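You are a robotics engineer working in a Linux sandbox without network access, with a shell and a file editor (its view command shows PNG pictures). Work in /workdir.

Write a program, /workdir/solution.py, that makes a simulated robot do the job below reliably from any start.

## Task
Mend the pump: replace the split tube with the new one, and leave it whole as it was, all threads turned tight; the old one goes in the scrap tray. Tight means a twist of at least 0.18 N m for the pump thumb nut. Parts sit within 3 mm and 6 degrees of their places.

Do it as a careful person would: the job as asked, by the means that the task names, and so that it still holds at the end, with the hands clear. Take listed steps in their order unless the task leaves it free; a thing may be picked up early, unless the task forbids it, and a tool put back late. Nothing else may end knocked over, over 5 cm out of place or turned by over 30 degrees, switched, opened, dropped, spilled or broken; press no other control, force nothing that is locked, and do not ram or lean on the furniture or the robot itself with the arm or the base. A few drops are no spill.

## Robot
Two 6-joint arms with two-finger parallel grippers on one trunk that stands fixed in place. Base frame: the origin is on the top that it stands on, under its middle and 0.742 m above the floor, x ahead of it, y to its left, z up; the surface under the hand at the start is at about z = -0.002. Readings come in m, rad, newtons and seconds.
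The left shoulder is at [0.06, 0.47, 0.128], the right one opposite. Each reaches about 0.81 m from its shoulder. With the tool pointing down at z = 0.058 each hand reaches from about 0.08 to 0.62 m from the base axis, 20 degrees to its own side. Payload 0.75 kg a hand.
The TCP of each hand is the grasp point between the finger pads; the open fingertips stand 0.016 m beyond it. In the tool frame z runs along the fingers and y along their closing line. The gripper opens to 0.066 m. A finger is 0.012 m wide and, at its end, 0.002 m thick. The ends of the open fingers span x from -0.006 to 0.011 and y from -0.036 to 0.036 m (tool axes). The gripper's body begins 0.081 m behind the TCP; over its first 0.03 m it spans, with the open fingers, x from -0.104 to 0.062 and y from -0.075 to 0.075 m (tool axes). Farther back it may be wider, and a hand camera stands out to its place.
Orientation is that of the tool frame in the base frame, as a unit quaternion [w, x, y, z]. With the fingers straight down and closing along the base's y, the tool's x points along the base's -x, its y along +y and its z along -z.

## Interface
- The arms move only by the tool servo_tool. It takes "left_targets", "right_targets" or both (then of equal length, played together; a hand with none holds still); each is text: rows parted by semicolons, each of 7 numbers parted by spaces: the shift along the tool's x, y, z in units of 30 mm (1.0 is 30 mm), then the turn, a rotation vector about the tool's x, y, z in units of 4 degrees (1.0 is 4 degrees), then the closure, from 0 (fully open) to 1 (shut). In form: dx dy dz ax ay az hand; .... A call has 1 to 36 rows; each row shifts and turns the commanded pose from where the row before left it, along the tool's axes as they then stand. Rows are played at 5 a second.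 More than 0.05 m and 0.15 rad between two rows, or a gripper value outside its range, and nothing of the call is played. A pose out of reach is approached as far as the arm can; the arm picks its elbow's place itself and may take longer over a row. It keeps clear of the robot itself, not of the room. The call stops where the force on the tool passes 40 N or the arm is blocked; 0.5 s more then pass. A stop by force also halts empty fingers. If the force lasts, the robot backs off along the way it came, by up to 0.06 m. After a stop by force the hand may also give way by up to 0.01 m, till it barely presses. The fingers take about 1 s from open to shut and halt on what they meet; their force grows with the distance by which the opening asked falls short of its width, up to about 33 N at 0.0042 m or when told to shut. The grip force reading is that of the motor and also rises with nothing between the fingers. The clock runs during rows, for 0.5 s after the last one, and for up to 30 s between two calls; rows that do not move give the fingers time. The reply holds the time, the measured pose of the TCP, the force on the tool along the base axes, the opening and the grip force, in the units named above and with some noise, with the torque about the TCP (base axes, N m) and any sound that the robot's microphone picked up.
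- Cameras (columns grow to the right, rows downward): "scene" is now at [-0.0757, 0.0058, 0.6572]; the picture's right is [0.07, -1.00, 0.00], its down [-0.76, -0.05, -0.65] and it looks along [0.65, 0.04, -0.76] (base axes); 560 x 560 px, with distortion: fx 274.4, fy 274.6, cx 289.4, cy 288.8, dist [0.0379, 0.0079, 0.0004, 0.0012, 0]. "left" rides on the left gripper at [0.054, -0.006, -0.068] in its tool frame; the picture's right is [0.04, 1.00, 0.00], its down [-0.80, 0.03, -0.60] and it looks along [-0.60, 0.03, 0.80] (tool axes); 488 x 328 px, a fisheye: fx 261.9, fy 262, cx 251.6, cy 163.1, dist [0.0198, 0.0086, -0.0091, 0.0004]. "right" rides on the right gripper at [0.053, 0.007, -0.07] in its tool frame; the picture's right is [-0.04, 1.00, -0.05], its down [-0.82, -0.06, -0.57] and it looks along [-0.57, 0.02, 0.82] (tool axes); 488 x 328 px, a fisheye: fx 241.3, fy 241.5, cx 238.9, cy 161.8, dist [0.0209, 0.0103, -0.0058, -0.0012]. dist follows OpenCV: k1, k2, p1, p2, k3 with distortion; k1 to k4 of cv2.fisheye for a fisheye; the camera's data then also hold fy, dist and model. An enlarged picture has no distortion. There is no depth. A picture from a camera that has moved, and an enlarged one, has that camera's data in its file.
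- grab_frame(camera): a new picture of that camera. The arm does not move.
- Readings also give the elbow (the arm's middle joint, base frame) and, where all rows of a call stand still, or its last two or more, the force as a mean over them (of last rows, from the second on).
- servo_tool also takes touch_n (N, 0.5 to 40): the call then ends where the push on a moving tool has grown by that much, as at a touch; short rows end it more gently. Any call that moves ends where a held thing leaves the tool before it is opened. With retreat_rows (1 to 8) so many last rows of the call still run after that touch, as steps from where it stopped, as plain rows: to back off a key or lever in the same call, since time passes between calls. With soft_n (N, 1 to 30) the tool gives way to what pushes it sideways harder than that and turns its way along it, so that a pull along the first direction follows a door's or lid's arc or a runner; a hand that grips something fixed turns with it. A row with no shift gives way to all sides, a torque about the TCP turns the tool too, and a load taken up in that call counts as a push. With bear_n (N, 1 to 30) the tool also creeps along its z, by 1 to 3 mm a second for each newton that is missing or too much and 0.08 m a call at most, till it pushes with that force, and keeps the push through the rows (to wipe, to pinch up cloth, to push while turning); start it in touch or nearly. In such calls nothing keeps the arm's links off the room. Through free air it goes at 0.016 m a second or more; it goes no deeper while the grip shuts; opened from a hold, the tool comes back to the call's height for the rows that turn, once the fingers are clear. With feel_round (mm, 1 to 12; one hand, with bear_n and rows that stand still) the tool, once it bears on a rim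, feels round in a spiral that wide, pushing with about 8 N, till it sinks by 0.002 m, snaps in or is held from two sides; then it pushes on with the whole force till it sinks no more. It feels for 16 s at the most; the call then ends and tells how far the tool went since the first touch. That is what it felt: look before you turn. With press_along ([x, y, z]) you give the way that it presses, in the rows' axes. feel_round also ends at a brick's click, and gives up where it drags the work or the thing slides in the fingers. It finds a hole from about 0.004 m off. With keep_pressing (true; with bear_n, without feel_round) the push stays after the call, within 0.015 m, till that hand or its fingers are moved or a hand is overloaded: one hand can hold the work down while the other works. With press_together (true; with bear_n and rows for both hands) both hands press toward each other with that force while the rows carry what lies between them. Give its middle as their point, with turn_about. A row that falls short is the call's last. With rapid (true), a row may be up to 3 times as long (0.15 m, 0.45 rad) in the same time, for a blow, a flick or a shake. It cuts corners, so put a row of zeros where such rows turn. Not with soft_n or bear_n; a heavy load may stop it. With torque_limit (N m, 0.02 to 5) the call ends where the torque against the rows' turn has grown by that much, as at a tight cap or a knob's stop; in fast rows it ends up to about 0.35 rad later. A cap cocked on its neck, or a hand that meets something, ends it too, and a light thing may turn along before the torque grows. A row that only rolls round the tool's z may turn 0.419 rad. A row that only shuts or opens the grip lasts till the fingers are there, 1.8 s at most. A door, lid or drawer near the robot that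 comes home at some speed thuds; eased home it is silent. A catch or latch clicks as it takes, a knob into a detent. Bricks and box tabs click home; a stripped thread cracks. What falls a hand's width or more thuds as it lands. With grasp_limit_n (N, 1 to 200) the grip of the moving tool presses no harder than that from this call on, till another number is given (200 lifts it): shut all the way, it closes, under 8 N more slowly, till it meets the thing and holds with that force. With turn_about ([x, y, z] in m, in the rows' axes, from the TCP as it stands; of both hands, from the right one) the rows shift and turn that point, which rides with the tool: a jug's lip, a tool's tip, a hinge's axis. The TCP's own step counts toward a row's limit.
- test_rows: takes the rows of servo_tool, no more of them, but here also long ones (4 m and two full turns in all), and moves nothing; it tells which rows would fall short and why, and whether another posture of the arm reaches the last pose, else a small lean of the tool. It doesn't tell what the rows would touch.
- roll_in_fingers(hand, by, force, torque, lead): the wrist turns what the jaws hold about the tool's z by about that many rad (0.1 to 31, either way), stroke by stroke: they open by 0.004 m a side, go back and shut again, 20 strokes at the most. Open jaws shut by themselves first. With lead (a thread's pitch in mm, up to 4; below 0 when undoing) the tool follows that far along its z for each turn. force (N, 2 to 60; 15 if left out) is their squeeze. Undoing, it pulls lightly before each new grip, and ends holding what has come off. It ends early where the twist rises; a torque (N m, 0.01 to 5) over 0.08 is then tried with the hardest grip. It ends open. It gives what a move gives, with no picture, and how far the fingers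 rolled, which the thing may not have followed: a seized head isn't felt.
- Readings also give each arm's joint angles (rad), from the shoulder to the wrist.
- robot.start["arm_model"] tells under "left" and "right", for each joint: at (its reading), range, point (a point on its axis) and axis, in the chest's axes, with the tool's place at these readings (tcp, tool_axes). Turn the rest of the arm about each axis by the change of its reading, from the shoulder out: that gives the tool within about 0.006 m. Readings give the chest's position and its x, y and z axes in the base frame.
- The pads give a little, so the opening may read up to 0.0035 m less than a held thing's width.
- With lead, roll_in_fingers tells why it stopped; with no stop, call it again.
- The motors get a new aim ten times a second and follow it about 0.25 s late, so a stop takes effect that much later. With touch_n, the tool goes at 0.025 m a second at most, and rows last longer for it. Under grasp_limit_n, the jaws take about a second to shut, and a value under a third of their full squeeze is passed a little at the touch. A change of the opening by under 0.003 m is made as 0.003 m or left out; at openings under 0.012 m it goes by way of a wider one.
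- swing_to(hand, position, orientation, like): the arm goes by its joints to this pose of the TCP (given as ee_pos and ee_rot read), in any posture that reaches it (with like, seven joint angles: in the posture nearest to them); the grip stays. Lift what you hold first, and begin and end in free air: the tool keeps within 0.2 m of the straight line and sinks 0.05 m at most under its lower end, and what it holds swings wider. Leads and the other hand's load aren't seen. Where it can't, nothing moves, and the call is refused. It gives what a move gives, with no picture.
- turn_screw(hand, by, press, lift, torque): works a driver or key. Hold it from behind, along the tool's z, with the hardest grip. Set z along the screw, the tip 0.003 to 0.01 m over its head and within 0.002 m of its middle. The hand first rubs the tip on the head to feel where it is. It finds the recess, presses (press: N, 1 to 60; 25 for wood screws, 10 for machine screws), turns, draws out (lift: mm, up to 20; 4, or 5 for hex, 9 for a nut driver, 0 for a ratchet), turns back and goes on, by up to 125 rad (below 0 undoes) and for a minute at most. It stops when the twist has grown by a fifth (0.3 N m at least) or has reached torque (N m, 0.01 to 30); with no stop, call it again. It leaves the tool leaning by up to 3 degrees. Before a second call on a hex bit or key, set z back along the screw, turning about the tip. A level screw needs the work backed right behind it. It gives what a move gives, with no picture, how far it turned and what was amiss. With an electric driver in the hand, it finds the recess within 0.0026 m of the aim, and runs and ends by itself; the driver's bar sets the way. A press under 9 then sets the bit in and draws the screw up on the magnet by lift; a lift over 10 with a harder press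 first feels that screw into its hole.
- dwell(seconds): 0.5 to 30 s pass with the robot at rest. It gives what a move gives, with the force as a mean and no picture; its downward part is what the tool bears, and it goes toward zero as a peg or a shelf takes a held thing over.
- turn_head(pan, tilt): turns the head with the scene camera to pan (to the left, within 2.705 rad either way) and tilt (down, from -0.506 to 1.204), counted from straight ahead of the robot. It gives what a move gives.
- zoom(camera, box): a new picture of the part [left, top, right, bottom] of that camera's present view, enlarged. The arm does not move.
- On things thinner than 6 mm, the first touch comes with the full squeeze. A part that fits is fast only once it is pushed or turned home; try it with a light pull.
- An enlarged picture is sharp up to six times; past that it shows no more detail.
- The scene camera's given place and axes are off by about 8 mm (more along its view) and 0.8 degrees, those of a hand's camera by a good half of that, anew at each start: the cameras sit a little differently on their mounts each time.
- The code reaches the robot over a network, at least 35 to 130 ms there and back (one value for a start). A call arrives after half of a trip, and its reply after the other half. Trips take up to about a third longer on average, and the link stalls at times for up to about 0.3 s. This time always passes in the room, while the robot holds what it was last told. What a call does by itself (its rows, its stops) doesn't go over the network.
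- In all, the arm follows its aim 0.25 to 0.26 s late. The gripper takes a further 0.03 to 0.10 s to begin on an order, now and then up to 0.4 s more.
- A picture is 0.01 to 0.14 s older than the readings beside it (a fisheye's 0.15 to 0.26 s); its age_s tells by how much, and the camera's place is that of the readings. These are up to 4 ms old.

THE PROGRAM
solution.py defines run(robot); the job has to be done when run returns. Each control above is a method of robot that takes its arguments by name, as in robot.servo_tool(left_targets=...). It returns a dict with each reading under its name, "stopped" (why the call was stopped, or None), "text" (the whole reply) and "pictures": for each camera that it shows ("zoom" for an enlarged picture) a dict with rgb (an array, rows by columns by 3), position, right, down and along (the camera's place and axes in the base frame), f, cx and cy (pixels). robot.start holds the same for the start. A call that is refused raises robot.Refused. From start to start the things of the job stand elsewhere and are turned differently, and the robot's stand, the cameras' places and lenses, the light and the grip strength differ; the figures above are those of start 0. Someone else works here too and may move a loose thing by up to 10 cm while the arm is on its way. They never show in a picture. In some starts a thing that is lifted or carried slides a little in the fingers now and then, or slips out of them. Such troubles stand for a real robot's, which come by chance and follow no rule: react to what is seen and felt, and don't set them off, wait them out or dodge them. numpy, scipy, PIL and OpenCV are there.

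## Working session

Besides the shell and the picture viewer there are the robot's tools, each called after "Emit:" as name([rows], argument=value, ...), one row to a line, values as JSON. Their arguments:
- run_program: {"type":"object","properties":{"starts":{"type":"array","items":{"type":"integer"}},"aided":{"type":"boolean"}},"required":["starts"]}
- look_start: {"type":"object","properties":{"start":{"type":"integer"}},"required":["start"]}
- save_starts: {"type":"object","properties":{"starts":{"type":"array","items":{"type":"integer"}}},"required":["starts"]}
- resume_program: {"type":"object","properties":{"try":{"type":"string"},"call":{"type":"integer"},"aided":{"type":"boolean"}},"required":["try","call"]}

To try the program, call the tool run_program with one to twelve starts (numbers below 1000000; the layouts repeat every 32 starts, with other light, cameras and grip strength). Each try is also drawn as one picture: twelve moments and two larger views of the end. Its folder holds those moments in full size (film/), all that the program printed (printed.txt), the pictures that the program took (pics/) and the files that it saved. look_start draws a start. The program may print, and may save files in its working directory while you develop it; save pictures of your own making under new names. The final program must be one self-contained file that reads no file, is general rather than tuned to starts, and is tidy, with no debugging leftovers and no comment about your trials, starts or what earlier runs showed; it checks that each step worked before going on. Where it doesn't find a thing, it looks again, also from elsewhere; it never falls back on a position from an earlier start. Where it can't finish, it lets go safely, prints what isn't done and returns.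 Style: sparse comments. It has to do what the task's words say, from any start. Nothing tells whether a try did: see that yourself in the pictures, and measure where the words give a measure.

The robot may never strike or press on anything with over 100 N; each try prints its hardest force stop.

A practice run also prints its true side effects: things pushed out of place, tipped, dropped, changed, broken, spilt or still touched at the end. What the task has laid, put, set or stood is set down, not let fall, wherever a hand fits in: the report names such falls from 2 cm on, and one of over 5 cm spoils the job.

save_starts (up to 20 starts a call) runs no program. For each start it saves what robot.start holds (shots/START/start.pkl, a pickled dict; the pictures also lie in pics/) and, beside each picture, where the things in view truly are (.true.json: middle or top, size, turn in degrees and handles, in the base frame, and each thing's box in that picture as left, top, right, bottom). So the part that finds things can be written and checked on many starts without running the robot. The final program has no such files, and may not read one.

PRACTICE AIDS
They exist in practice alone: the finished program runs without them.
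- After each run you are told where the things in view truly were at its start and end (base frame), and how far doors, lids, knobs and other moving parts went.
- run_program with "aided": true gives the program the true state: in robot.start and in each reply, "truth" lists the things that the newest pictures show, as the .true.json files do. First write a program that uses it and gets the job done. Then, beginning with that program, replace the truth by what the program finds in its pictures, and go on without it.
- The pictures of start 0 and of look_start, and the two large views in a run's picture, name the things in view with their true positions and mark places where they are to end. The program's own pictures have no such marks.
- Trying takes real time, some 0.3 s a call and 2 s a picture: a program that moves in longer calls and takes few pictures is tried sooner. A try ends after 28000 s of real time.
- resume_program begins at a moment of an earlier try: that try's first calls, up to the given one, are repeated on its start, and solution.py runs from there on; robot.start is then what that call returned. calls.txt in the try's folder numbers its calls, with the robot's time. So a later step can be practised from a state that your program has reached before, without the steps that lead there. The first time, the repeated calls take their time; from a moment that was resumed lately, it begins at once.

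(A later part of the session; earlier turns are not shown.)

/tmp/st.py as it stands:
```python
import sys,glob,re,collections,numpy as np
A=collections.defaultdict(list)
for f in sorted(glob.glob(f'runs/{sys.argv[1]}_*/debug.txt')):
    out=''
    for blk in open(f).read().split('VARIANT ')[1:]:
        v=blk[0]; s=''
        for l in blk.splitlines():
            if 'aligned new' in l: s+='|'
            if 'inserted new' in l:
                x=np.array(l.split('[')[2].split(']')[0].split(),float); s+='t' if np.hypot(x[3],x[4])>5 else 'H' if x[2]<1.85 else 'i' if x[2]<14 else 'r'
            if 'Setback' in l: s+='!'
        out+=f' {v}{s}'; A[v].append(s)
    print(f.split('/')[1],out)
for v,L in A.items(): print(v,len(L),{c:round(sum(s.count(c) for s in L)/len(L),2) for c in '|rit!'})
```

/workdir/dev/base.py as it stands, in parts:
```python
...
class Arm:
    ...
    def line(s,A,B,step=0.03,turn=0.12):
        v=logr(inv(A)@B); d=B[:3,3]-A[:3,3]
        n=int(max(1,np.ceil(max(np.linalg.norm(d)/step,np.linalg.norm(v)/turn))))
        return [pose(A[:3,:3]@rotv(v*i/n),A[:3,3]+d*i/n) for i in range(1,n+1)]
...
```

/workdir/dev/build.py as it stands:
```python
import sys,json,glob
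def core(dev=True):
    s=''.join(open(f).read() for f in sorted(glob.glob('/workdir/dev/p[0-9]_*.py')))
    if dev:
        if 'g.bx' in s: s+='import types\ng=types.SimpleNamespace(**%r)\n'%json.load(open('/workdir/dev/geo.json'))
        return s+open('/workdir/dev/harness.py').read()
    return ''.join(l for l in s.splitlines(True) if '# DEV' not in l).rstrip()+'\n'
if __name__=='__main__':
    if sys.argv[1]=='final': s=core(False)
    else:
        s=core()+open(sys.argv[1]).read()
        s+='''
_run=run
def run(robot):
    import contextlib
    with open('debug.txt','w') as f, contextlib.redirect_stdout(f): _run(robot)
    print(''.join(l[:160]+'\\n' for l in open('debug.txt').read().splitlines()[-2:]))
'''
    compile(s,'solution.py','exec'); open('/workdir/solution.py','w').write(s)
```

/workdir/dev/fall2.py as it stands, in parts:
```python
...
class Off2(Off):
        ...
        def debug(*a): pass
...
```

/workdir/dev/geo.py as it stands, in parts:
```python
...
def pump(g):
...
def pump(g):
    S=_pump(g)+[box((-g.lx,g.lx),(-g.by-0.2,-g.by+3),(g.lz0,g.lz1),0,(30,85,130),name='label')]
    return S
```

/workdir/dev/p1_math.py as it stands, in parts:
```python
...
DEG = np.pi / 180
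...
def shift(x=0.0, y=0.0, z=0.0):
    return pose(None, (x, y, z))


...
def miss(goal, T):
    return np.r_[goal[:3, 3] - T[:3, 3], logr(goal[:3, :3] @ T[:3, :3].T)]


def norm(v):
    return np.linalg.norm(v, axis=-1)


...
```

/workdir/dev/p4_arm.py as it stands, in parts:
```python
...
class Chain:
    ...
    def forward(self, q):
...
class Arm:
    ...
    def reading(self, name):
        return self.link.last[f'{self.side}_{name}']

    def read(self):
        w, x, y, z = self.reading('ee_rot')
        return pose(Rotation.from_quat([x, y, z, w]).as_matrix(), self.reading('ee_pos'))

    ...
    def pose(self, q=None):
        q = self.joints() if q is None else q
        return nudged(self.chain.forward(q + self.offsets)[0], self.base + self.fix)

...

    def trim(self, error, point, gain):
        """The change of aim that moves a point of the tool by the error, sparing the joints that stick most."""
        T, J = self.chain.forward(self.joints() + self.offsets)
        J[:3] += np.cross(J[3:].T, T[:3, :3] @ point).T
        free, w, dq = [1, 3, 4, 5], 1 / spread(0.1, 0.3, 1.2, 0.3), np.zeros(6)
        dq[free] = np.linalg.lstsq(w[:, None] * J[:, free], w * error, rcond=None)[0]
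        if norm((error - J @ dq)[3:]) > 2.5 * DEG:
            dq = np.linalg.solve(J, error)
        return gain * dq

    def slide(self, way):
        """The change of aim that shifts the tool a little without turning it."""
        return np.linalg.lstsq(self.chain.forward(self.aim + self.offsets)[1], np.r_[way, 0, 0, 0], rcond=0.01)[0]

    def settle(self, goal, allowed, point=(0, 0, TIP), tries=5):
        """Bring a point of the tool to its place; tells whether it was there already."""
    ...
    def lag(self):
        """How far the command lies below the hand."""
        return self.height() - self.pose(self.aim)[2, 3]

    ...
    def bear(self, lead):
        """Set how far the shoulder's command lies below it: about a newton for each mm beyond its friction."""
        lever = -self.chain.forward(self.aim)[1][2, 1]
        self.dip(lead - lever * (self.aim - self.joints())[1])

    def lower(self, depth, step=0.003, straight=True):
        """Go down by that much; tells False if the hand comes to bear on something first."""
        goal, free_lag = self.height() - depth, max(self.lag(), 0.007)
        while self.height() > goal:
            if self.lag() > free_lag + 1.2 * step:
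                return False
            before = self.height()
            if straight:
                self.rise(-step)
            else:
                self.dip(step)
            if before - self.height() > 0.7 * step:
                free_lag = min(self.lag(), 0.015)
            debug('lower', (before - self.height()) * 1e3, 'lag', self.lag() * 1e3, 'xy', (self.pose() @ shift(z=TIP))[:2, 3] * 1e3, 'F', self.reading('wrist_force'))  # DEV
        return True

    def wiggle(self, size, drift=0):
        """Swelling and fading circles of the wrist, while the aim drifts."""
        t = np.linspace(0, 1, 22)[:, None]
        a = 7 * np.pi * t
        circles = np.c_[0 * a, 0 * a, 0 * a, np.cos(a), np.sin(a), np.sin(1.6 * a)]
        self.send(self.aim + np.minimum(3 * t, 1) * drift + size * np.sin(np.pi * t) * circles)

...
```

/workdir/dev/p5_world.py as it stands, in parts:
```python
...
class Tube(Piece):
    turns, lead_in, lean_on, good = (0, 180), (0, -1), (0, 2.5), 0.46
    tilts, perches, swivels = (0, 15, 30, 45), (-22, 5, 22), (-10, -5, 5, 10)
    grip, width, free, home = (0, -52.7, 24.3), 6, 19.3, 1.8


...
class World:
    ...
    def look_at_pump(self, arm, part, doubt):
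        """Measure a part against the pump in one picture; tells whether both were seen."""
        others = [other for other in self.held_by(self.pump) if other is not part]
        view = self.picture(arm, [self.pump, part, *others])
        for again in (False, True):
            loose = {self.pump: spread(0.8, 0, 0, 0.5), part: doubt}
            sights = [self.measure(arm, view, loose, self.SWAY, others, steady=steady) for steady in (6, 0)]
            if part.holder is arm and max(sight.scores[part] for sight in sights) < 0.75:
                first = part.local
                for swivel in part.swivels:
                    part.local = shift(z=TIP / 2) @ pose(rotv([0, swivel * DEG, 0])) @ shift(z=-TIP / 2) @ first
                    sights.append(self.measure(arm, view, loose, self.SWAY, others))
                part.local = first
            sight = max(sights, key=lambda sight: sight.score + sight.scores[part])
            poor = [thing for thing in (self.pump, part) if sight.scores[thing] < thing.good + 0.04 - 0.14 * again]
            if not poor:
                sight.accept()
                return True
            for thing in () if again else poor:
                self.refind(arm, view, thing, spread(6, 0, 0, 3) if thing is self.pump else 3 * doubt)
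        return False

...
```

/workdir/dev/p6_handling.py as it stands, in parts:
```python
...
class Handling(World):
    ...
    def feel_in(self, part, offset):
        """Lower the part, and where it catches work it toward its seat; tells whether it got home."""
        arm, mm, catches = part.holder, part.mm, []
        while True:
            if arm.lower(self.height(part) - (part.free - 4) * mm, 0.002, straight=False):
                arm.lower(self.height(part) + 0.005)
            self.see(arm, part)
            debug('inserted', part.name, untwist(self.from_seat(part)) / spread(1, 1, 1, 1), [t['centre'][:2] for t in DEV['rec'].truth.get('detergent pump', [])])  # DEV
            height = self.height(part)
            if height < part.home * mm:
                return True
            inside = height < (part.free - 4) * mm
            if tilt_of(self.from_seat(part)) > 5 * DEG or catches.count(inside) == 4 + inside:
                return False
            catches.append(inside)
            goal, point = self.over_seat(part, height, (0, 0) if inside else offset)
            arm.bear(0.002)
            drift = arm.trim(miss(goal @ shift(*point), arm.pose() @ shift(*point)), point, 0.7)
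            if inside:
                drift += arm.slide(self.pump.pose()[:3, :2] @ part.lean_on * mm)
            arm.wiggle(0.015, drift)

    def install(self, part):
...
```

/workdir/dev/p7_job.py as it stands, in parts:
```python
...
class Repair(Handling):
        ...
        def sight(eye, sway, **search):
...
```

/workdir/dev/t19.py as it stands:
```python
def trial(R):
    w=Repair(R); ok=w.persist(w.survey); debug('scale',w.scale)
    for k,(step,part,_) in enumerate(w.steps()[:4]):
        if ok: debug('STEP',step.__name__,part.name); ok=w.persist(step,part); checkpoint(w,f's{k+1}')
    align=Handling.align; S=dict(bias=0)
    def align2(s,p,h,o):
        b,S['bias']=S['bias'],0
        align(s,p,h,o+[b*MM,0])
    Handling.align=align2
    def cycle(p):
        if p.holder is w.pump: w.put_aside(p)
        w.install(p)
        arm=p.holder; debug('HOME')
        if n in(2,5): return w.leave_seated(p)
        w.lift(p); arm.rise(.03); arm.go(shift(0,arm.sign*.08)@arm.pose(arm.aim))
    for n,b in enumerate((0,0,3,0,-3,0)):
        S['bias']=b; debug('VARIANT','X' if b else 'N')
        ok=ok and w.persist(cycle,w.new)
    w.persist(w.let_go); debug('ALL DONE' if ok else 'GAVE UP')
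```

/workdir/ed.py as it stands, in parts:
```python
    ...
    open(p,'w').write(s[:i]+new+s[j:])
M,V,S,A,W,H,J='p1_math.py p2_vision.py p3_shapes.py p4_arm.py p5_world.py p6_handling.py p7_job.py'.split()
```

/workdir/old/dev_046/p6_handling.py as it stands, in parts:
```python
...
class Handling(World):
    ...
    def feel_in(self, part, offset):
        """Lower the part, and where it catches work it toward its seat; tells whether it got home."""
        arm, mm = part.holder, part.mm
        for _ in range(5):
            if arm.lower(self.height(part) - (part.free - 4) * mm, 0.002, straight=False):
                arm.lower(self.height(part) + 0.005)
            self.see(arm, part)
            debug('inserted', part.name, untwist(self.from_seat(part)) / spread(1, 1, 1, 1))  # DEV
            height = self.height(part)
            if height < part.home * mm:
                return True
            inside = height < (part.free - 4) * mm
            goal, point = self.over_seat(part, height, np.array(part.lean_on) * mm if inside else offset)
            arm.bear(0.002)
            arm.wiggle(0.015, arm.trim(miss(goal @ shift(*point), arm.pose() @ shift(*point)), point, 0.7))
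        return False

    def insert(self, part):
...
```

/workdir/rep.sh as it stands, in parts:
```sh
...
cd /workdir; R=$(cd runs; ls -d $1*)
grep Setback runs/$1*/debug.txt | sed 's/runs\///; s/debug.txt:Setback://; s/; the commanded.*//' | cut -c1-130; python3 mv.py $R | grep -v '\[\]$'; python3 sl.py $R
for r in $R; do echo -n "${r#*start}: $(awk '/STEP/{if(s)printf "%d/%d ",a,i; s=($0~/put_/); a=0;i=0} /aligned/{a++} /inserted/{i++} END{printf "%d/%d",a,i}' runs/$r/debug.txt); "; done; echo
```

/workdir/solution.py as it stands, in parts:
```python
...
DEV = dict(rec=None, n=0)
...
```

```bash
cd /workdir && mkdir -p old/dev_049 && cp dev/p[0-9]_*.py old/dev_049/ && python3 - <<'E'
def sub(p,old,new):
    p='/workdir/dev/'+p; s=open(p).read(); assert s.count(old)==1,(p,old); open(p,'w').write(s.replace(old,new))
sub('p4_arm.py','''    def slide(self, way):
        """The change of aim that shifts the tool a little without turning it."""
        return np.linalg.lstsq(self.chain.forward(self.aim + self.offsets)[1], np.r_[way, 0, 0, 0], rcond=0.01)[0]

''','')
sub('p4_arm.py','''    def trim(self, error, point, gain):
        """The change of aim that moves a point of the tool by the error, sparing the joints that stick most."""''','''    def trim(self, error, point, gain, spare=True):
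        """The change of aim that moves a point of the tool by the error; it can spare the joints that stick most."""''')
sub('p4_arm.py',"        if norm((error - J @ dq)[3:]) > 2.5 * DEG:","        if not spare or norm((error - J @ dq)[3:]) > 2.5 * DEG:")
sub('p5_world.py',"(0, -1), (0, 2.5), 0.46","(0, -1), (0, 2.2), 0.46")
sub('p6_handling.py','''(0, 0) if inside else offset)
            arm.bear(0.002)
            drift = arm.trim(miss(goal @ shift(*point), arm.pose() @ shift(*point)), point, 0.7)
            if inside:
                drift += arm.slide(self.pump.pose()[:3, :2] @ part.lean_on * mm)
            arm.wiggle(0.015, drift)
''','''np.array(part.lean_on) * mm if inside else offset)
            arm.bear(0.002)
            error = miss(goal @ shift(*point), arm.pose() @ shift(*point))
            arm.wiggle(0.015, arm.trim(error, point, 1 if inside else 0.7, spare=not inside))
''')
sub('p5_world.py',"""            if part.holder is arm and max(sight.scores[part] for sight in sights) < 0.75:
""","""            if part.holder is arm and max(sight.scores[part] for sight in sights) < 0.75:
                # A part that bears on one end swivels about the fingers' closing line.
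""")
E
python3 dev/build.py dev/t19.py
```

```text
(no output)
```

Emit:
run_program(starts=[1021,1040,173,136,198,1034,1046], aided=true)

```text
start 1021: the program ran to its end; ended at 985 s after 724 calls; force stops 0; side effects: none; picture: runs/050_start1021/film.png
truly, at the start (base frame, m): pump rotor middle [0.201, -0.043, 0.069], turned -77.0 degrees; new tube middle [0.214, 0.155, 0.024], turned -14.0 degrees; pump cover middle [0.197, -0.044, 0.089], turned -77.0 degrees; pump thumb nut middle [0.185, 0.006, 0.091], turned -154.0 degrees; pump thumb nut middle [0.209, -0.095, 0.091], turned 6.0 degrees; split tube middle [0.181, -0.048, 0.075], turned -77.0 degrees; scrap tray top [0.248, -0.289, 0.013], turned 98.0 degrees; detergent pump leaflet middle [0.493, -0.1, 0.131], turned -76.0 degrees; scrap tray middle [0.248, -0.289, 0.022], turned 98.0 degrees; detergent pump middle [0.197, -0.044, 0.054], turned -77.0 degrees; detergent pump board middle [0.215, -0.04, 0.009], turned -77.0 degrees
truly, at the end (base frame, m): pump rotor middle [0.201, -0.039, 0.069], turned -78.0 degrees; new tube middle [0.181, -0.044, 0.075], turned -78.0 degrees; pump cover middle [0.052, -0.179, 0.008], turned -77.0 degrees; pump thumb nut middle [0.175, 0.06, 0.016], turned 29.0 degrees; pump thumb nut middle [0.233, -0.147, 0.016], turned -166.0 degrees; split tube middle [0.247, -0.285, 0.028], turned -173.0 degrees; scrap tray top [0.248, -0.285, 0.013], turned 97.0 degrees; scrap tray middle [0.248, -0.285, 0.022], turned 97.0 degrees; detergent pump leaflet middle [0.493, -0.1, 0.131], turned -76.0 degrees; detergent pump middle [0.197, -0.04, 0.054], turned -77.0 degrees; detergent pump board middle [0.215, -0.036, 0.009], turned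 -77.0 degrees
[724 985s] ALL DONE
[724 985s] real time 1540 cpu 76

start 1040: the program ran to its end; ended at 1306 s after 969 calls; force stops 1, the hardest at 49 N; side effects: none; picture: runs/050_start1040/film.png
truly, at the start (base frame, m): pump rotor middle [0.177, -0.004, 0.071], turned -80.0 degrees; new tube middle [0.197, 0.193, 0.025], turned 57.0 degrees; pump cover middle [0.172, -0.005, 0.091], turned -80.0 degrees; pump thumb nut middle [0.163, 0.047, 0.093], turned -80.0 degrees; pump thumb nut middle [0.181, -0.058, 0.093], turned -80.0 degrees; split tube middle [0.156, -0.008, 0.078], turned -80.0 degrees; scrap tray top [0.226, -0.266, 0.014], turned 102.0 degrees; detergent pump leaflet middle [0.46, -0.04, 0.131], turned -78.0 degrees; detergent pump middle [0.172, -0.005, 0.056], turned -80.0 degrees; detergent pump board middle [0.191, -0.002, 0.01], turned -80.0 degrees; scrap tray middle [0.226, -0.266, 0.023], turned 102.0 degrees
truly, at the end (base frame, m): pump rotor middle [0.176, 0.0, 0.071], turned -87.0 degrees; new tube middle [0.156, -0.003, 0.078], turned -80.0 degrees; pump cover middle [0.033, -0.178, 0.009], turned -79.0 degrees; pump thumb nut middle [0.137, 0.12, 0.017], turned 39.0 degrees; pump thumb nut middle [0.196, -0.128, 0.017], turned 25.0 degrees; split tube middle [0.224, -0.259, 0.029], turned -168.0 degrees; scrap tray top [0.226, -0.259, 0.014], turned 102.0 degrees; scrap tray middle [0.226, -0.259, 0.023], turned 102.0 degrees; detergent pump leaflet middle [0.46, -0.04, 0.131], turned -78.0 degrees; detergent pump middle [0.172, 0.0, 0.056], turned -80.0 degrees; detergent pump board middle [0.19, 0.004, 0.01], turned -80.0 degrees
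[969 1306s] ALL DONE
[969 1306s] real time 2110 cpu 93

start 173: the program ran to its end; ended at 1100 s after 773 calls; force stops 0; side effects: none; picture: runs/050_start173/film.png
truly, at the start (base frame, m): pump rotor middle [0.327, 0.041, 0.069], turned -87.0 degrees; new tube middle [0.416, 0.202, 0.021], turned 2.0 degrees; pump cover middle [0.322, 0.041, 0.09], turned -87.0 degrees; pump thumb nut middle [0.319, 0.096, 0.092], turned -87.0 degrees; pump thumb nut middle [0.325, -0.015, 0.092], turned -87.0 degrees; split tube middle [0.304, 0.04, 0.076], turned -87.0 degrees; scrap tray top [0.324, -0.222, 0.01], turned 88.0 degrees; detergent pump middle [0.322, 0.041, 0.053], turned -87.0 degrees; scrap tray middle [0.324, -0.222, 0.018], turned 88.0 degrees; detergent pump board middle [0.342, 0.042, 0.006], turned -87.0 degrees; detergent pump leaflet middle [0.606, 0.022, 0.126], turned -83.0 degrees
truly, at the end (base frame, m): pump rotor middle [0.327, 0.037, 0.069], turned -122.0 degrees; new tube middle [0.306, 0.038, 0.076], turned -87.0 degrees; pump cover middle [0.142, 0.114, 0.004], turned -87.0 degrees; pump thumb nut middle [0.304, 0.159, 0.013], turned -57.0 degrees; pump thumb nut middle [0.317, -0.089, 0.013], turned 34.0 degrees; split tube middle [0.327, -0.217, 0.025], turned -92.0 degrees; scrap tray top [0.324, -0.223, 0.01], turned 88.0 degrees; scrap tray middle [0.324, -0.223, 0.018], turned 88.0 degrees; detergent pump middle [0.323, 0.04, 0.053], turned -87.0 degrees; detergent pump board middle [0.343, 0.041, 0.006], turned -87.0 degrees
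[773 1100s] ALL DONE
[773 1100s] real time 1676 cpu 62

start 136: the program ran to its end; ended at 929 s after 629 calls; force stops 0; side effects: none; picture: runs/050_start136/film.png
truly, at the start (base frame, m): pump rotor middle [0.252, -0.014, 0.071], turned -76.0 degrees; new tube middle [0.215, 0.101, 0.024], turned 115.0 degrees; pump cover middle [0.248, -0.016, 0.092], turned -76.0 degrees; pump thumb nut middle [0.235, 0.038, 0.095], turned 78.0 degrees; pump thumb nut middle [0.261, -0.069, 0.096], turned 140.0 degrees; split tube middle [0.231, -0.02, 0.078], turned -76.0 degrees; scrap tray top [0.32, -0.274, 0.012], turned 99.0 degrees; detergent pump middle [0.248, -0.015, 0.055], turned -76.0 degrees; scrap tray middle [0.32, -0.274, 0.021], turned 99.0 degrees; detergent pump board middle [0.267, -0.011, 0.008], turned -76.0 degrees; detergent pump leaflet middle [0.54, -0.026, 0.129], turned -76.0 degrees
truly, at the end (base frame, m): pump rotor middle [0.253, -0.015, 0.071], turned -76.0 degrees; new tube middle [0.232, -0.021, 0.078], turned -77.0 degrees; pump cover middle [0.1, -0.161, 0.007], turned -75.0 degrees; pump thumb nut middle [0.174, 0.177, 0.016], turned -166.0 degrees; pump thumb nut middle [0.248, -0.148, 0.016], turned -61.0 degrees; split tube middle [0.321, -0.272, 0.028], turned -172.0 degrees; scrap tray top [0.321, -0.274, 0.012], turned 99.0 degrees; scrap tray middle [0.321, -0.274, 0.021], turned 99.0 degrees; detergent pump middle [0.249, -0.015, 0.055], turned -76.0 degrees; detergent pump board middle [0.267, -0.011, 0.008], turned -76.0 degrees; detergent pump leaflet middle [0.54, -0.026, 0.129], turned -76.0 degrees
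[629 929s] ALL DONE
[629 929s] real time 1413 cpu 63

start 198: the program ran to its end; ended at 869 s after 606 calls; force stops 0; side effects: none; picture: runs/050_start198/film.png
truly, at the start (base frame, m): pump rotor middle [0.222, -0.003, 0.07], turned -85.0 degrees; new tube middle [0.201, 0.223, 0.025], turned -61.0 degrees; pump cover middle [0.217, -0.003, 0.09], turned -85.0 degrees; pump thumb nut middle [0.213, 0.049, 0.092], turned -85.0 degrees; pump thumb nut middle [0.222, -0.056, 0.092], turned -85.0 degrees; split tube middle [0.201, -0.005, 0.077], turned -85.0 degrees; scrap tray top [0.248, -0.248, 0.013], turned 95.0 degrees; scrap tray middle [0.248, -0.248, 0.022], turned 95.0 degrees; detergent pump middle [0.218, -0.003, 0.055], turned -85.0 degrees; detergent pump leaflet middle [0.512, -0.057, 0.131], turned -86.0 degrees; detergent pump board middle [0.237, -0.002, 0.009], turned -85.0 degrees
truly, at the end (base frame, m): pump rotor middle [0.223, -0.003, 0.07], turned -85.0 degrees; new tube middle [0.201, -0.006, 0.077], turned -85.0 degrees; pump cover middle [0.062, -0.177, 0.008], turned -84.0 degrees; pump thumb nut middle [0.198, 0.116, 0.017], turned -10.0 degrees; pump thumb nut middle [0.211, -0.117, 0.017], turned -10.0 degrees; split tube middle [0.254, -0.244, 0.029], turned -85.0 degrees; scrap tray top [0.249, -0.248, 0.013], turned 95.0 degrees; scrap tray middle [0.249, -0.248, 0.022], turned 95.0 degrees; detergent pump middle [0.218, -0.004, 0.055], turned -85.0 degrees; detergent pump leaflet middle [0.512, -0.057, 0.131], turned -86.0 degrees; detergent pump board middle [0.237, -0.002, 0.009], turned -85.0 degrees
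[606 868s] ALL DONE
[606 868s] real time 1328 cpu 59

start 1034: the program ran to its end; ended at 1160 s after 809 calls; force stops 0; side effects: none; picture: runs/050_start1034/film.png
truly, at the start (base frame, m): pump rotor middle [0.296, -0.089, 0.066], turned -99.0 degrees; new tube middle [0.36, 0.061, 0.022], turned 164.0 degrees; pump cover middle [0.292, -0.088, 0.086], turned -99.0 degrees; pump thumb nut middle [0.301, -0.037, 0.088], turned -99.0 degrees; pump thumb nut middle [0.284, -0.14, 0.088], turned -99.0 degrees; split tube middle [0.276, -0.086, 0.073], turned -99.0 degrees; scrap tray top [0.268, -0.317, 0.011], turned 75.0 degrees; detergent pump middle [0.292, -0.088, 0.051], turned -99.0 degrees; detergent pump board middle [0.31, -0.091, 0.007], turned -99.0 degrees; scrap tray middle [0.268, -0.317, 0.019], turned 75.0 degrees; detergent pump leaflet middle [0.581, -0.057, 0.128], turned -100.0 degrees
truly, at the end (base frame, m): pump rotor middle [0.296, -0.085, 0.066], turned -50.0 degrees; new tube middle [0.277, -0.085, 0.073], turned -99.0 degrees; pump cover middle [0.12, -0.146, 0.005], turned -97.0 degrees; pump thumb nut middle [0.33, -0.205, 0.014], turned 7.0 degrees; pump thumb nut middle [0.257, -0.19, 0.014], turned 37.0 degrees; split tube middle [0.279, -0.316, 0.026], turned -104.0 degrees; scrap tray top [0.268, -0.317, 0.011], turned 75.0 degrees; scrap tray middle [0.268, -0.317, 0.019], turned 75.0 degrees; detergent pump middle [0.293, -0.088, 0.051], turned -99.0 degrees; detergent pump board middle [0.31, -0.091, 0.007], turned -99.0 degrees; detergent pump leaflet middle [0.581, -0.057, 0.128], turned -100.0 degrees
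[809 1160s] ALL DONE
[809 1160s] real time 1836 cpu 70

start 1046: the program ran to its end; ended at 924 s after 619 calls; force stops 0; side effects: none; picture: runs/050_start1046/film.png
truly, at the start (base frame, m): pump rotor middle [0.194, -0.042, 0.073], turned -78.0 degrees; new tube middle [0.22, 0.136, 0.026], turned 34.0 degrees; pump cover middle [0.189, -0.043, 0.094], turned -78.0 degrees; pump thumb nut middle [0.178, 0.01, 0.096], turned -78.0 degrees; pump thumb nut middle [0.201, -0.097, 0.098], turned -49.0 degrees; split tube middle [0.172, -0.047, 0.08], turned -78.0 degrees; scrap tray top [0.234, -0.293, 0.014], turned 100.0 degrees; detergent pump leaflet middle [0.458, 0.038, 0.131], turned -78.0 degrees; detergent pump middle [0.189, -0.043, 0.057], turned -78.0 degrees; detergent pump board middle [0.208, -0.039, 0.01], turned -78.0 degrees; scrap tray middle [0.234, -0.293, 0.022], turned 100.0 degrees
truly, at the end (base frame, m): pump rotor middle [0.194, -0.043, 0.073], turned -78.0 degrees; new tube middle [0.173, -0.047, 0.08], turned -78.0 degrees; pump cover middle [0.047, -0.179, 0.008], turned -77.0 degrees; pump thumb nut middle [0.12, 0.146, 0.017], turned -2.0 degrees; pump thumb nut middle [0.241, -0.165, 0.017], turned 148.0 degrees; split tube middle [0.242, -0.293, 0.03], turned -169.0 degrees; scrap tray top [0.235, -0.294, 0.014], turned 100.0 degrees; scrap tray middle [0.235, -0.294, 0.022], turned 100.0 degrees; detergent pump middle [0.19, -0.044, 0.057], turned -78.0 degrees; detergent pump board middle [0.209, -0.04, 0.01], turned -78.0 degrees; detergent pump leaflet middle [0.458, 0.038, 0.131], turned -78.0 degrees
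[619 924s] ALL DONE
[619 924s] real time 1472 cpu 65
```

```bash
cd /workdir && python3 /tmp/st.py 050; grep Setback runs/050*/debug.txt | sed 's/runs\///; s/debug.txt:Setback://' | cut -c1-140
```

```text
050_start1021  N|rH N!|riiH X|rrriH N|iH X|rriiiH N|riiiH
050_start1034  N|H N|rrrt!|iiH X|rt|rt|iiH N|riiiiH X|rt|iH N|iiH
050_start1040  N|riiiiH N|iiiH X|rt|rt|riiiiii!!|riiiiii|iiiiiH N!|iiiH X|rt|riiiH N|riiiH
050_start1046  N|riiH N|iiiH X|riiiH N|riiiH X|iiiH N|riiiiH
050_start136  N|iH N|riH X|rt|rrrrt|iH N|H X|rrriiH N|H
050_start173  N|riiiH N|riiiH X|rrrrr|riiH N|riiH X|rt|rrriH N|iiH
050_start198  N|H N|iiH X|rrH N|rrriH X|rriiH N|rH
N 28 {'|': 1.04, 'r': 0.71, 'i': 1.93, 't': 0.04, '!': 0.11}
X 14 {'|': 1.86, 'r': 2.64, 'i': 2.93, 't': 0.64, '!': 0.14}
050_start1021/ the right arm stopped: stopped in row 4 (right hand): the held thing left the tool; the commanded pose is now the measured on
050_start1021/ the right arm stopped: stopped in row 12 (right hand): the held thing left the tool; the commanded pose is now the measured o
050_start1021/ the new tube cannot get there in this grasp.
050_start1034/ the new tube cannot get there in this grasp.
050_start1040/ the new tube cannot get there in this grasp.
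050_start1040/ the new tube is not where it was.
050_start1040/ the left arm stopped: stopped in row 1 (left hand): the force on the tool passed its limit at 49 N (the readings are from aft
```

```bash
cd /workdir && grep -E '(aligned|inserted) new tube|Setback|STOPPED|lower' runs/050_start1040/debug.txt | sed 's/new tube//; s/  */ /g; s/inserted/i/; s/aligned/AL/; s/ [0-9]*s\]/]/' | cut -c1-110 | grep -B26 -m1 'passed its limit'; python3 - <<'E'
import re,glob,numpy as np
for run in ('035','049','050'):
    out=[]
    for f in sorted(glob.glob(f'/workdir/runs/{run}_*/debug.txt')):
        F=[np.linalg.norm(eval(m)) for m in re.findall(r'lower .* F (\[.*\])',open(f).read())]; out.append(round(max(F)))
    print(run,out)
E
```

```text
[652] lower 1.152 lag -1.062 xy [122.4 -6.4] F [-0.1, -3.2, 6.9]
[653] lower 0.012 lag 1.925 xy [122.4 -6.5] F [0.8, -2.9, 12.9]
[654] i [-0.8 -1.1 9.1 -0.1 -0.2 0.2] [[0.171, 0.002]]
[657] lower 0.093 lag 6.286 xy [122.2 -8. ] F [-0.3, 2.1, 16.0]
[658] lower -0.024 lag 9.309 xy [122.2 -8.2] F [-1.2, 0.2, 17.2]
[659] lower 0.078 lag 12.231 xy [122.2 -8.4] F [-0.7, 3.7, 20.7]
[660] i [ 1.6 -1.4 8.8 0. 0.1 -0.6] [[0.171, 0.001]]
[663] lower 0.067 lag 8.315 xy [123.1 -9.2] F [-1.9, -0.5, 16.4]
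[664] lower -0.043 lag 11.358 xy [123.1 -9.3] F [-2.4, 1.9, 21.3]
[665] i [ 1.6 -1.2 8.2 -0.6 0. -0. ] [[0.171, 0.001]]
[668] lower -0.023 lag 8.009 xy [123.5 -9.3] F [-2.2, -1.7, 16.1]
[669] lower -0.006 lag 11.015 xy [123.5 -9.4] F [-1.5, -0.9, 19.4]
[670] i [-0.2 -0.9 8.5 -0.4 0.4 -0.2] [[0.171, 0.001]]
[673] lower 0.007 lag 10.200 xy [123.8 -7.9] F [-3.1, 0.7, 19.3]
[674] lower 0.061 lag 13.139 xy [123.8 -7.9] F [-3.6, 2.7, 21.6]
[675] i [ 0. -0.7 8.5 -0.6 -0.3 -0.3] [[0.171, 0.001]]
[678] lower 0.034 lag 0.543 xy [124.4 -6.9] F [-3.9, 2.1, 7.1]
[679] lower 0.073 lag 3.470 xy [124.5 -7.2] F [-4.0, 1.3, 13.0]
[680] lower 0.072 lag 6.398 xy [124.6 -7.6] F [-4.0, 3.3, 17.2]
[681] lower 0.290 lag 9.107 xy [124.6 -8.2] F [-4.6, 5.9, 18.5]
[682] lower 0.065 lag 12.042 xy [124.7 -8.6] F [-4.6, 6.5, 22.2]
[683] i [ 0.1 0.7 0.2 0.3 -0.3 -0.4] [[0.171, 0.001]]
[706] lower 1.021 lag -4.271 xy [106.6 186.1] F [0.6, 2.0, 11.9]
[707] lower 0.894 lag -2.164 xy [106.6 185.5] F [-1.0, 3.0, 17.5]
[708] lower 0.069 lag 0.766 xy [106.6 185.3] F [-1.3, 8.8, 25.3]
[709] lower -0.024 lag 3.790 xy [106.7 185. ] F [-1.4, 11.8, 35.4]
[710] STOPPED servo_tool stopped in row 1 (left hand): the force on the tool passed its limit at 49 N (the rea
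035 [18, 17, 20, 16, 26, 21, 18, 21, 29, 22, 15, 20]
049 [20, 17, 29, 31, 29, 21, 23, 23, 20, 19]
050 [23, 31, 37, 26, 32, 25, 20]
```

```bash
cd /workdir && python3 - <<'E'
import re,glob,numpy as np
F=[]
for f in glob.glob('/workdir/runs/0[345]*_*/debug.txt'):
    F+=[eval(m)[2] for d,m in re.findall(r'lower (-?[\d.]+) .* F (\[.*\])',open(f).read()) if float(d)>1.4]
print(len(F),np.percentile(F,[50,90,99,99.9,100]))
E
cp old/dev_049/p*.py dev/ && sed -n '/def lower/,/def wiggle/p' dev/p4_arm.py && python3 - <<'E'
def sub(p,old,new):
    p='/workdir/dev/'+p; s=open(p).read(); assert s.count(old)==1,(p,old); open(p,'w').write(s.replace(old,new))
sub('p4_arm.py',"            if self.lag() > free_lag + 1.2 * step:","            if self.lag() > free_lag + 1.2 * step or self.reading('wrist_force')[2] > 24:")
sub('p5_world.py',"""            if part.holder is arm and max(sight.scores[part] for sight in sights) < 0.75:
""","""            if part.holder is arm and max(sight.scores[part] for sight in sights) < 0.75:
                # A part that bears on one end swivels about the fingers' closing line.
""")
E
python3 dev/build.py final && diff old/final_046.py solution.py; grep -c "DEV\|debug\|checkpoint" solution.py; mkdir -p old/dev_051 && cp dev/p[0-9]_*.py old/dev_051/ && cp solution.py old/final_051.py
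```

```text
3116 [ 3.     5.8   11.9   21.131 26.3  ]
    def lower(self, depth, step=0.003, straight=True):
        """Go down by that much; tells False if the hand comes to bear on something first."""
        goal, free_lag = self.height() - depth, max(self.lag(), 0.007)
        while self.height() > goal:
            if self.lag() > free_lag + 1.2 * step:
                return False
            before = self.height()
            if straight:
                self.rise(-step)
            else:
                self.dip(step)
            if before - self.height() > 0.7 * step:
                free_lag = min(self.lag(), 0.015)
            debug('lower', (before - self.height()) * 1e3, 'lag', self.lag() * 1e3, 'xy', (self.pose() @ shift(z=TIP))[:2, 3] * 1e3, 'F', self.reading('wrist_force'))  # DEV
        return True

    def wiggle(self, size, drift=0):
458a459
>         self.limits = (np.array(model['range'])[JOINTS] + [0.04, -0.04]).T
574c575
<         for aim in aims:
---
>         for aim in np.clip(aims, *self.chain.limits):
620a622,625
>     def slide(self, way):
>         """The change of aim that shifts the tool a little without turning it."""
>         return np.linalg.lstsq(self.chain.forward(self.aim + self.offsets)[1], np.r_[way, 0, 0, 0], rcond=0.01)[0]
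> 
669c674
<             if self.lag() > free_lag + 1.2 * step:
---
>             if self.lag() > free_lag + 1.2 * step or self.reading('wrist_force')[2] > 24:
754c759
<     tilts, perches = (0, 15, 30), (23.5,)
---
>     tilts, perches, swivels = (0, 15, 30), (23.5,), ()
786,787c791,792
<     turns, lead_in, lean_on, good = (0, 180), (0, -1), (0, 2), 0.46
<     tilts, perches = (0, 15, 30, 45), (-22, 5, 22)
---
>     turns, lead_in, lean_on, good = (0, 180), (0, -1), (0, 2.5), 0.46
>     tilts, perches, swivels = (0, 15, 30, 45), (-22, 5, 22), (-10, -5, 5, 10)
994,995c999,1007
<             sight = max((self.measure(arm, view, loose, self.SWAY, others, steady=steady) for steady in (6, 0)),
<                         key=lambda sight: sight.score + sight.scores[part])
---
>             sights = [self.measure(arm, view, loose, self.SWAY, others, steady=steady) for steady in (6, 0)]
>             if part.holder is arm and max(sight.scores[part] for sight in sights) < 0.75:
>                 # A part that bears on one end swivels about the fingers' closing line.
>                 first = part.local
>                 for swivel in part.swivels:
>                     part.local = shift(z=TIP / 2) @ pose(rotv([0, swivel * DEG, 0])) @ shift(z=-TIP / 2) @ first
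>                     sights.append(self.measure(arm, view, loose, self.SWAY, others))
>                 part.local = first
>             sight = max(sights, key=lambda sight: sight.score + sight.scores[part])
1365,1366c1377,1378
<         arm, mm = part.holder, part.mm
<         for _ in range(5):
---
>         arm, mm, catches = part.holder, part.mm, []
>         while True:
1374c1386,1389
<             goal, point = self.over_seat(part, height, np.array(part.lean_on) * mm if inside else offset)
---
>             if tilt_of(self.from_seat(part)) > 5 * DEG or catches.count(inside) == 4 + inside:
>                 return False
>             catches.append(inside)
>             goal, point = self.over_seat(part, height, (0, 0) if inside else offset)
1376,1377c1391,1394
<             arm.wiggle(0.015, arm.trim(miss(goal @ shift(*point), arm.pose() @ shift(*point)), point, 0.7))
<         return False
---
>             drift = arm.trim(miss(goal @ shift(*point), arm.pose() @ shift(*point)), point, 0.7)
>             if inside:
>                 drift += arm.slide(self.pump.pose()[:3, :2] @ part.lean_on * mm)
>             arm.wiggle(0.015, drift)
1379,1380c1396,1397
<     def insert(self, part):
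<         arm, mm = part.holder, part.mm
---
>     def install(self, part):
>         turns = np.arange(12) * part.period if isinstance(part, Nut) else (0,)
1381a1399,1402
>             places = [self.pump.pose() @ part.seat @ pose(rz(turn)) for turn in turns]
>             place = places[self.fetch(part, places, upright=isinstance(part, Nut))]
>             arm, mm = part.holder, part.mm
>             self.travel(arm, shift(z=(part.free + 18) * mm) @ place @ inv(part.local))
1383a1405
>             unstrained = arm.pose(arm.aim)
1385a1408
>             arm.go(shift(z=arm.height() - unstrained[2, 3]) @ unstrained, dither=True)
1389,1395d1411
< 
<     def install(self, part):
<         turns = np.arange(12) * part.period if isinstance(part, Nut) else (0,)
<         places = [self.pump.pose() @ part.seat @ pose(rz(turn)) for turn in turns]
<         place = places[self.fetch(part, places, upright=isinstance(part, Nut))]
<         self.travel(part.holder, shift(z=(part.free + 18) * part.mm) @ place @ inv(part.local))
<         self.insert(part)
0
```

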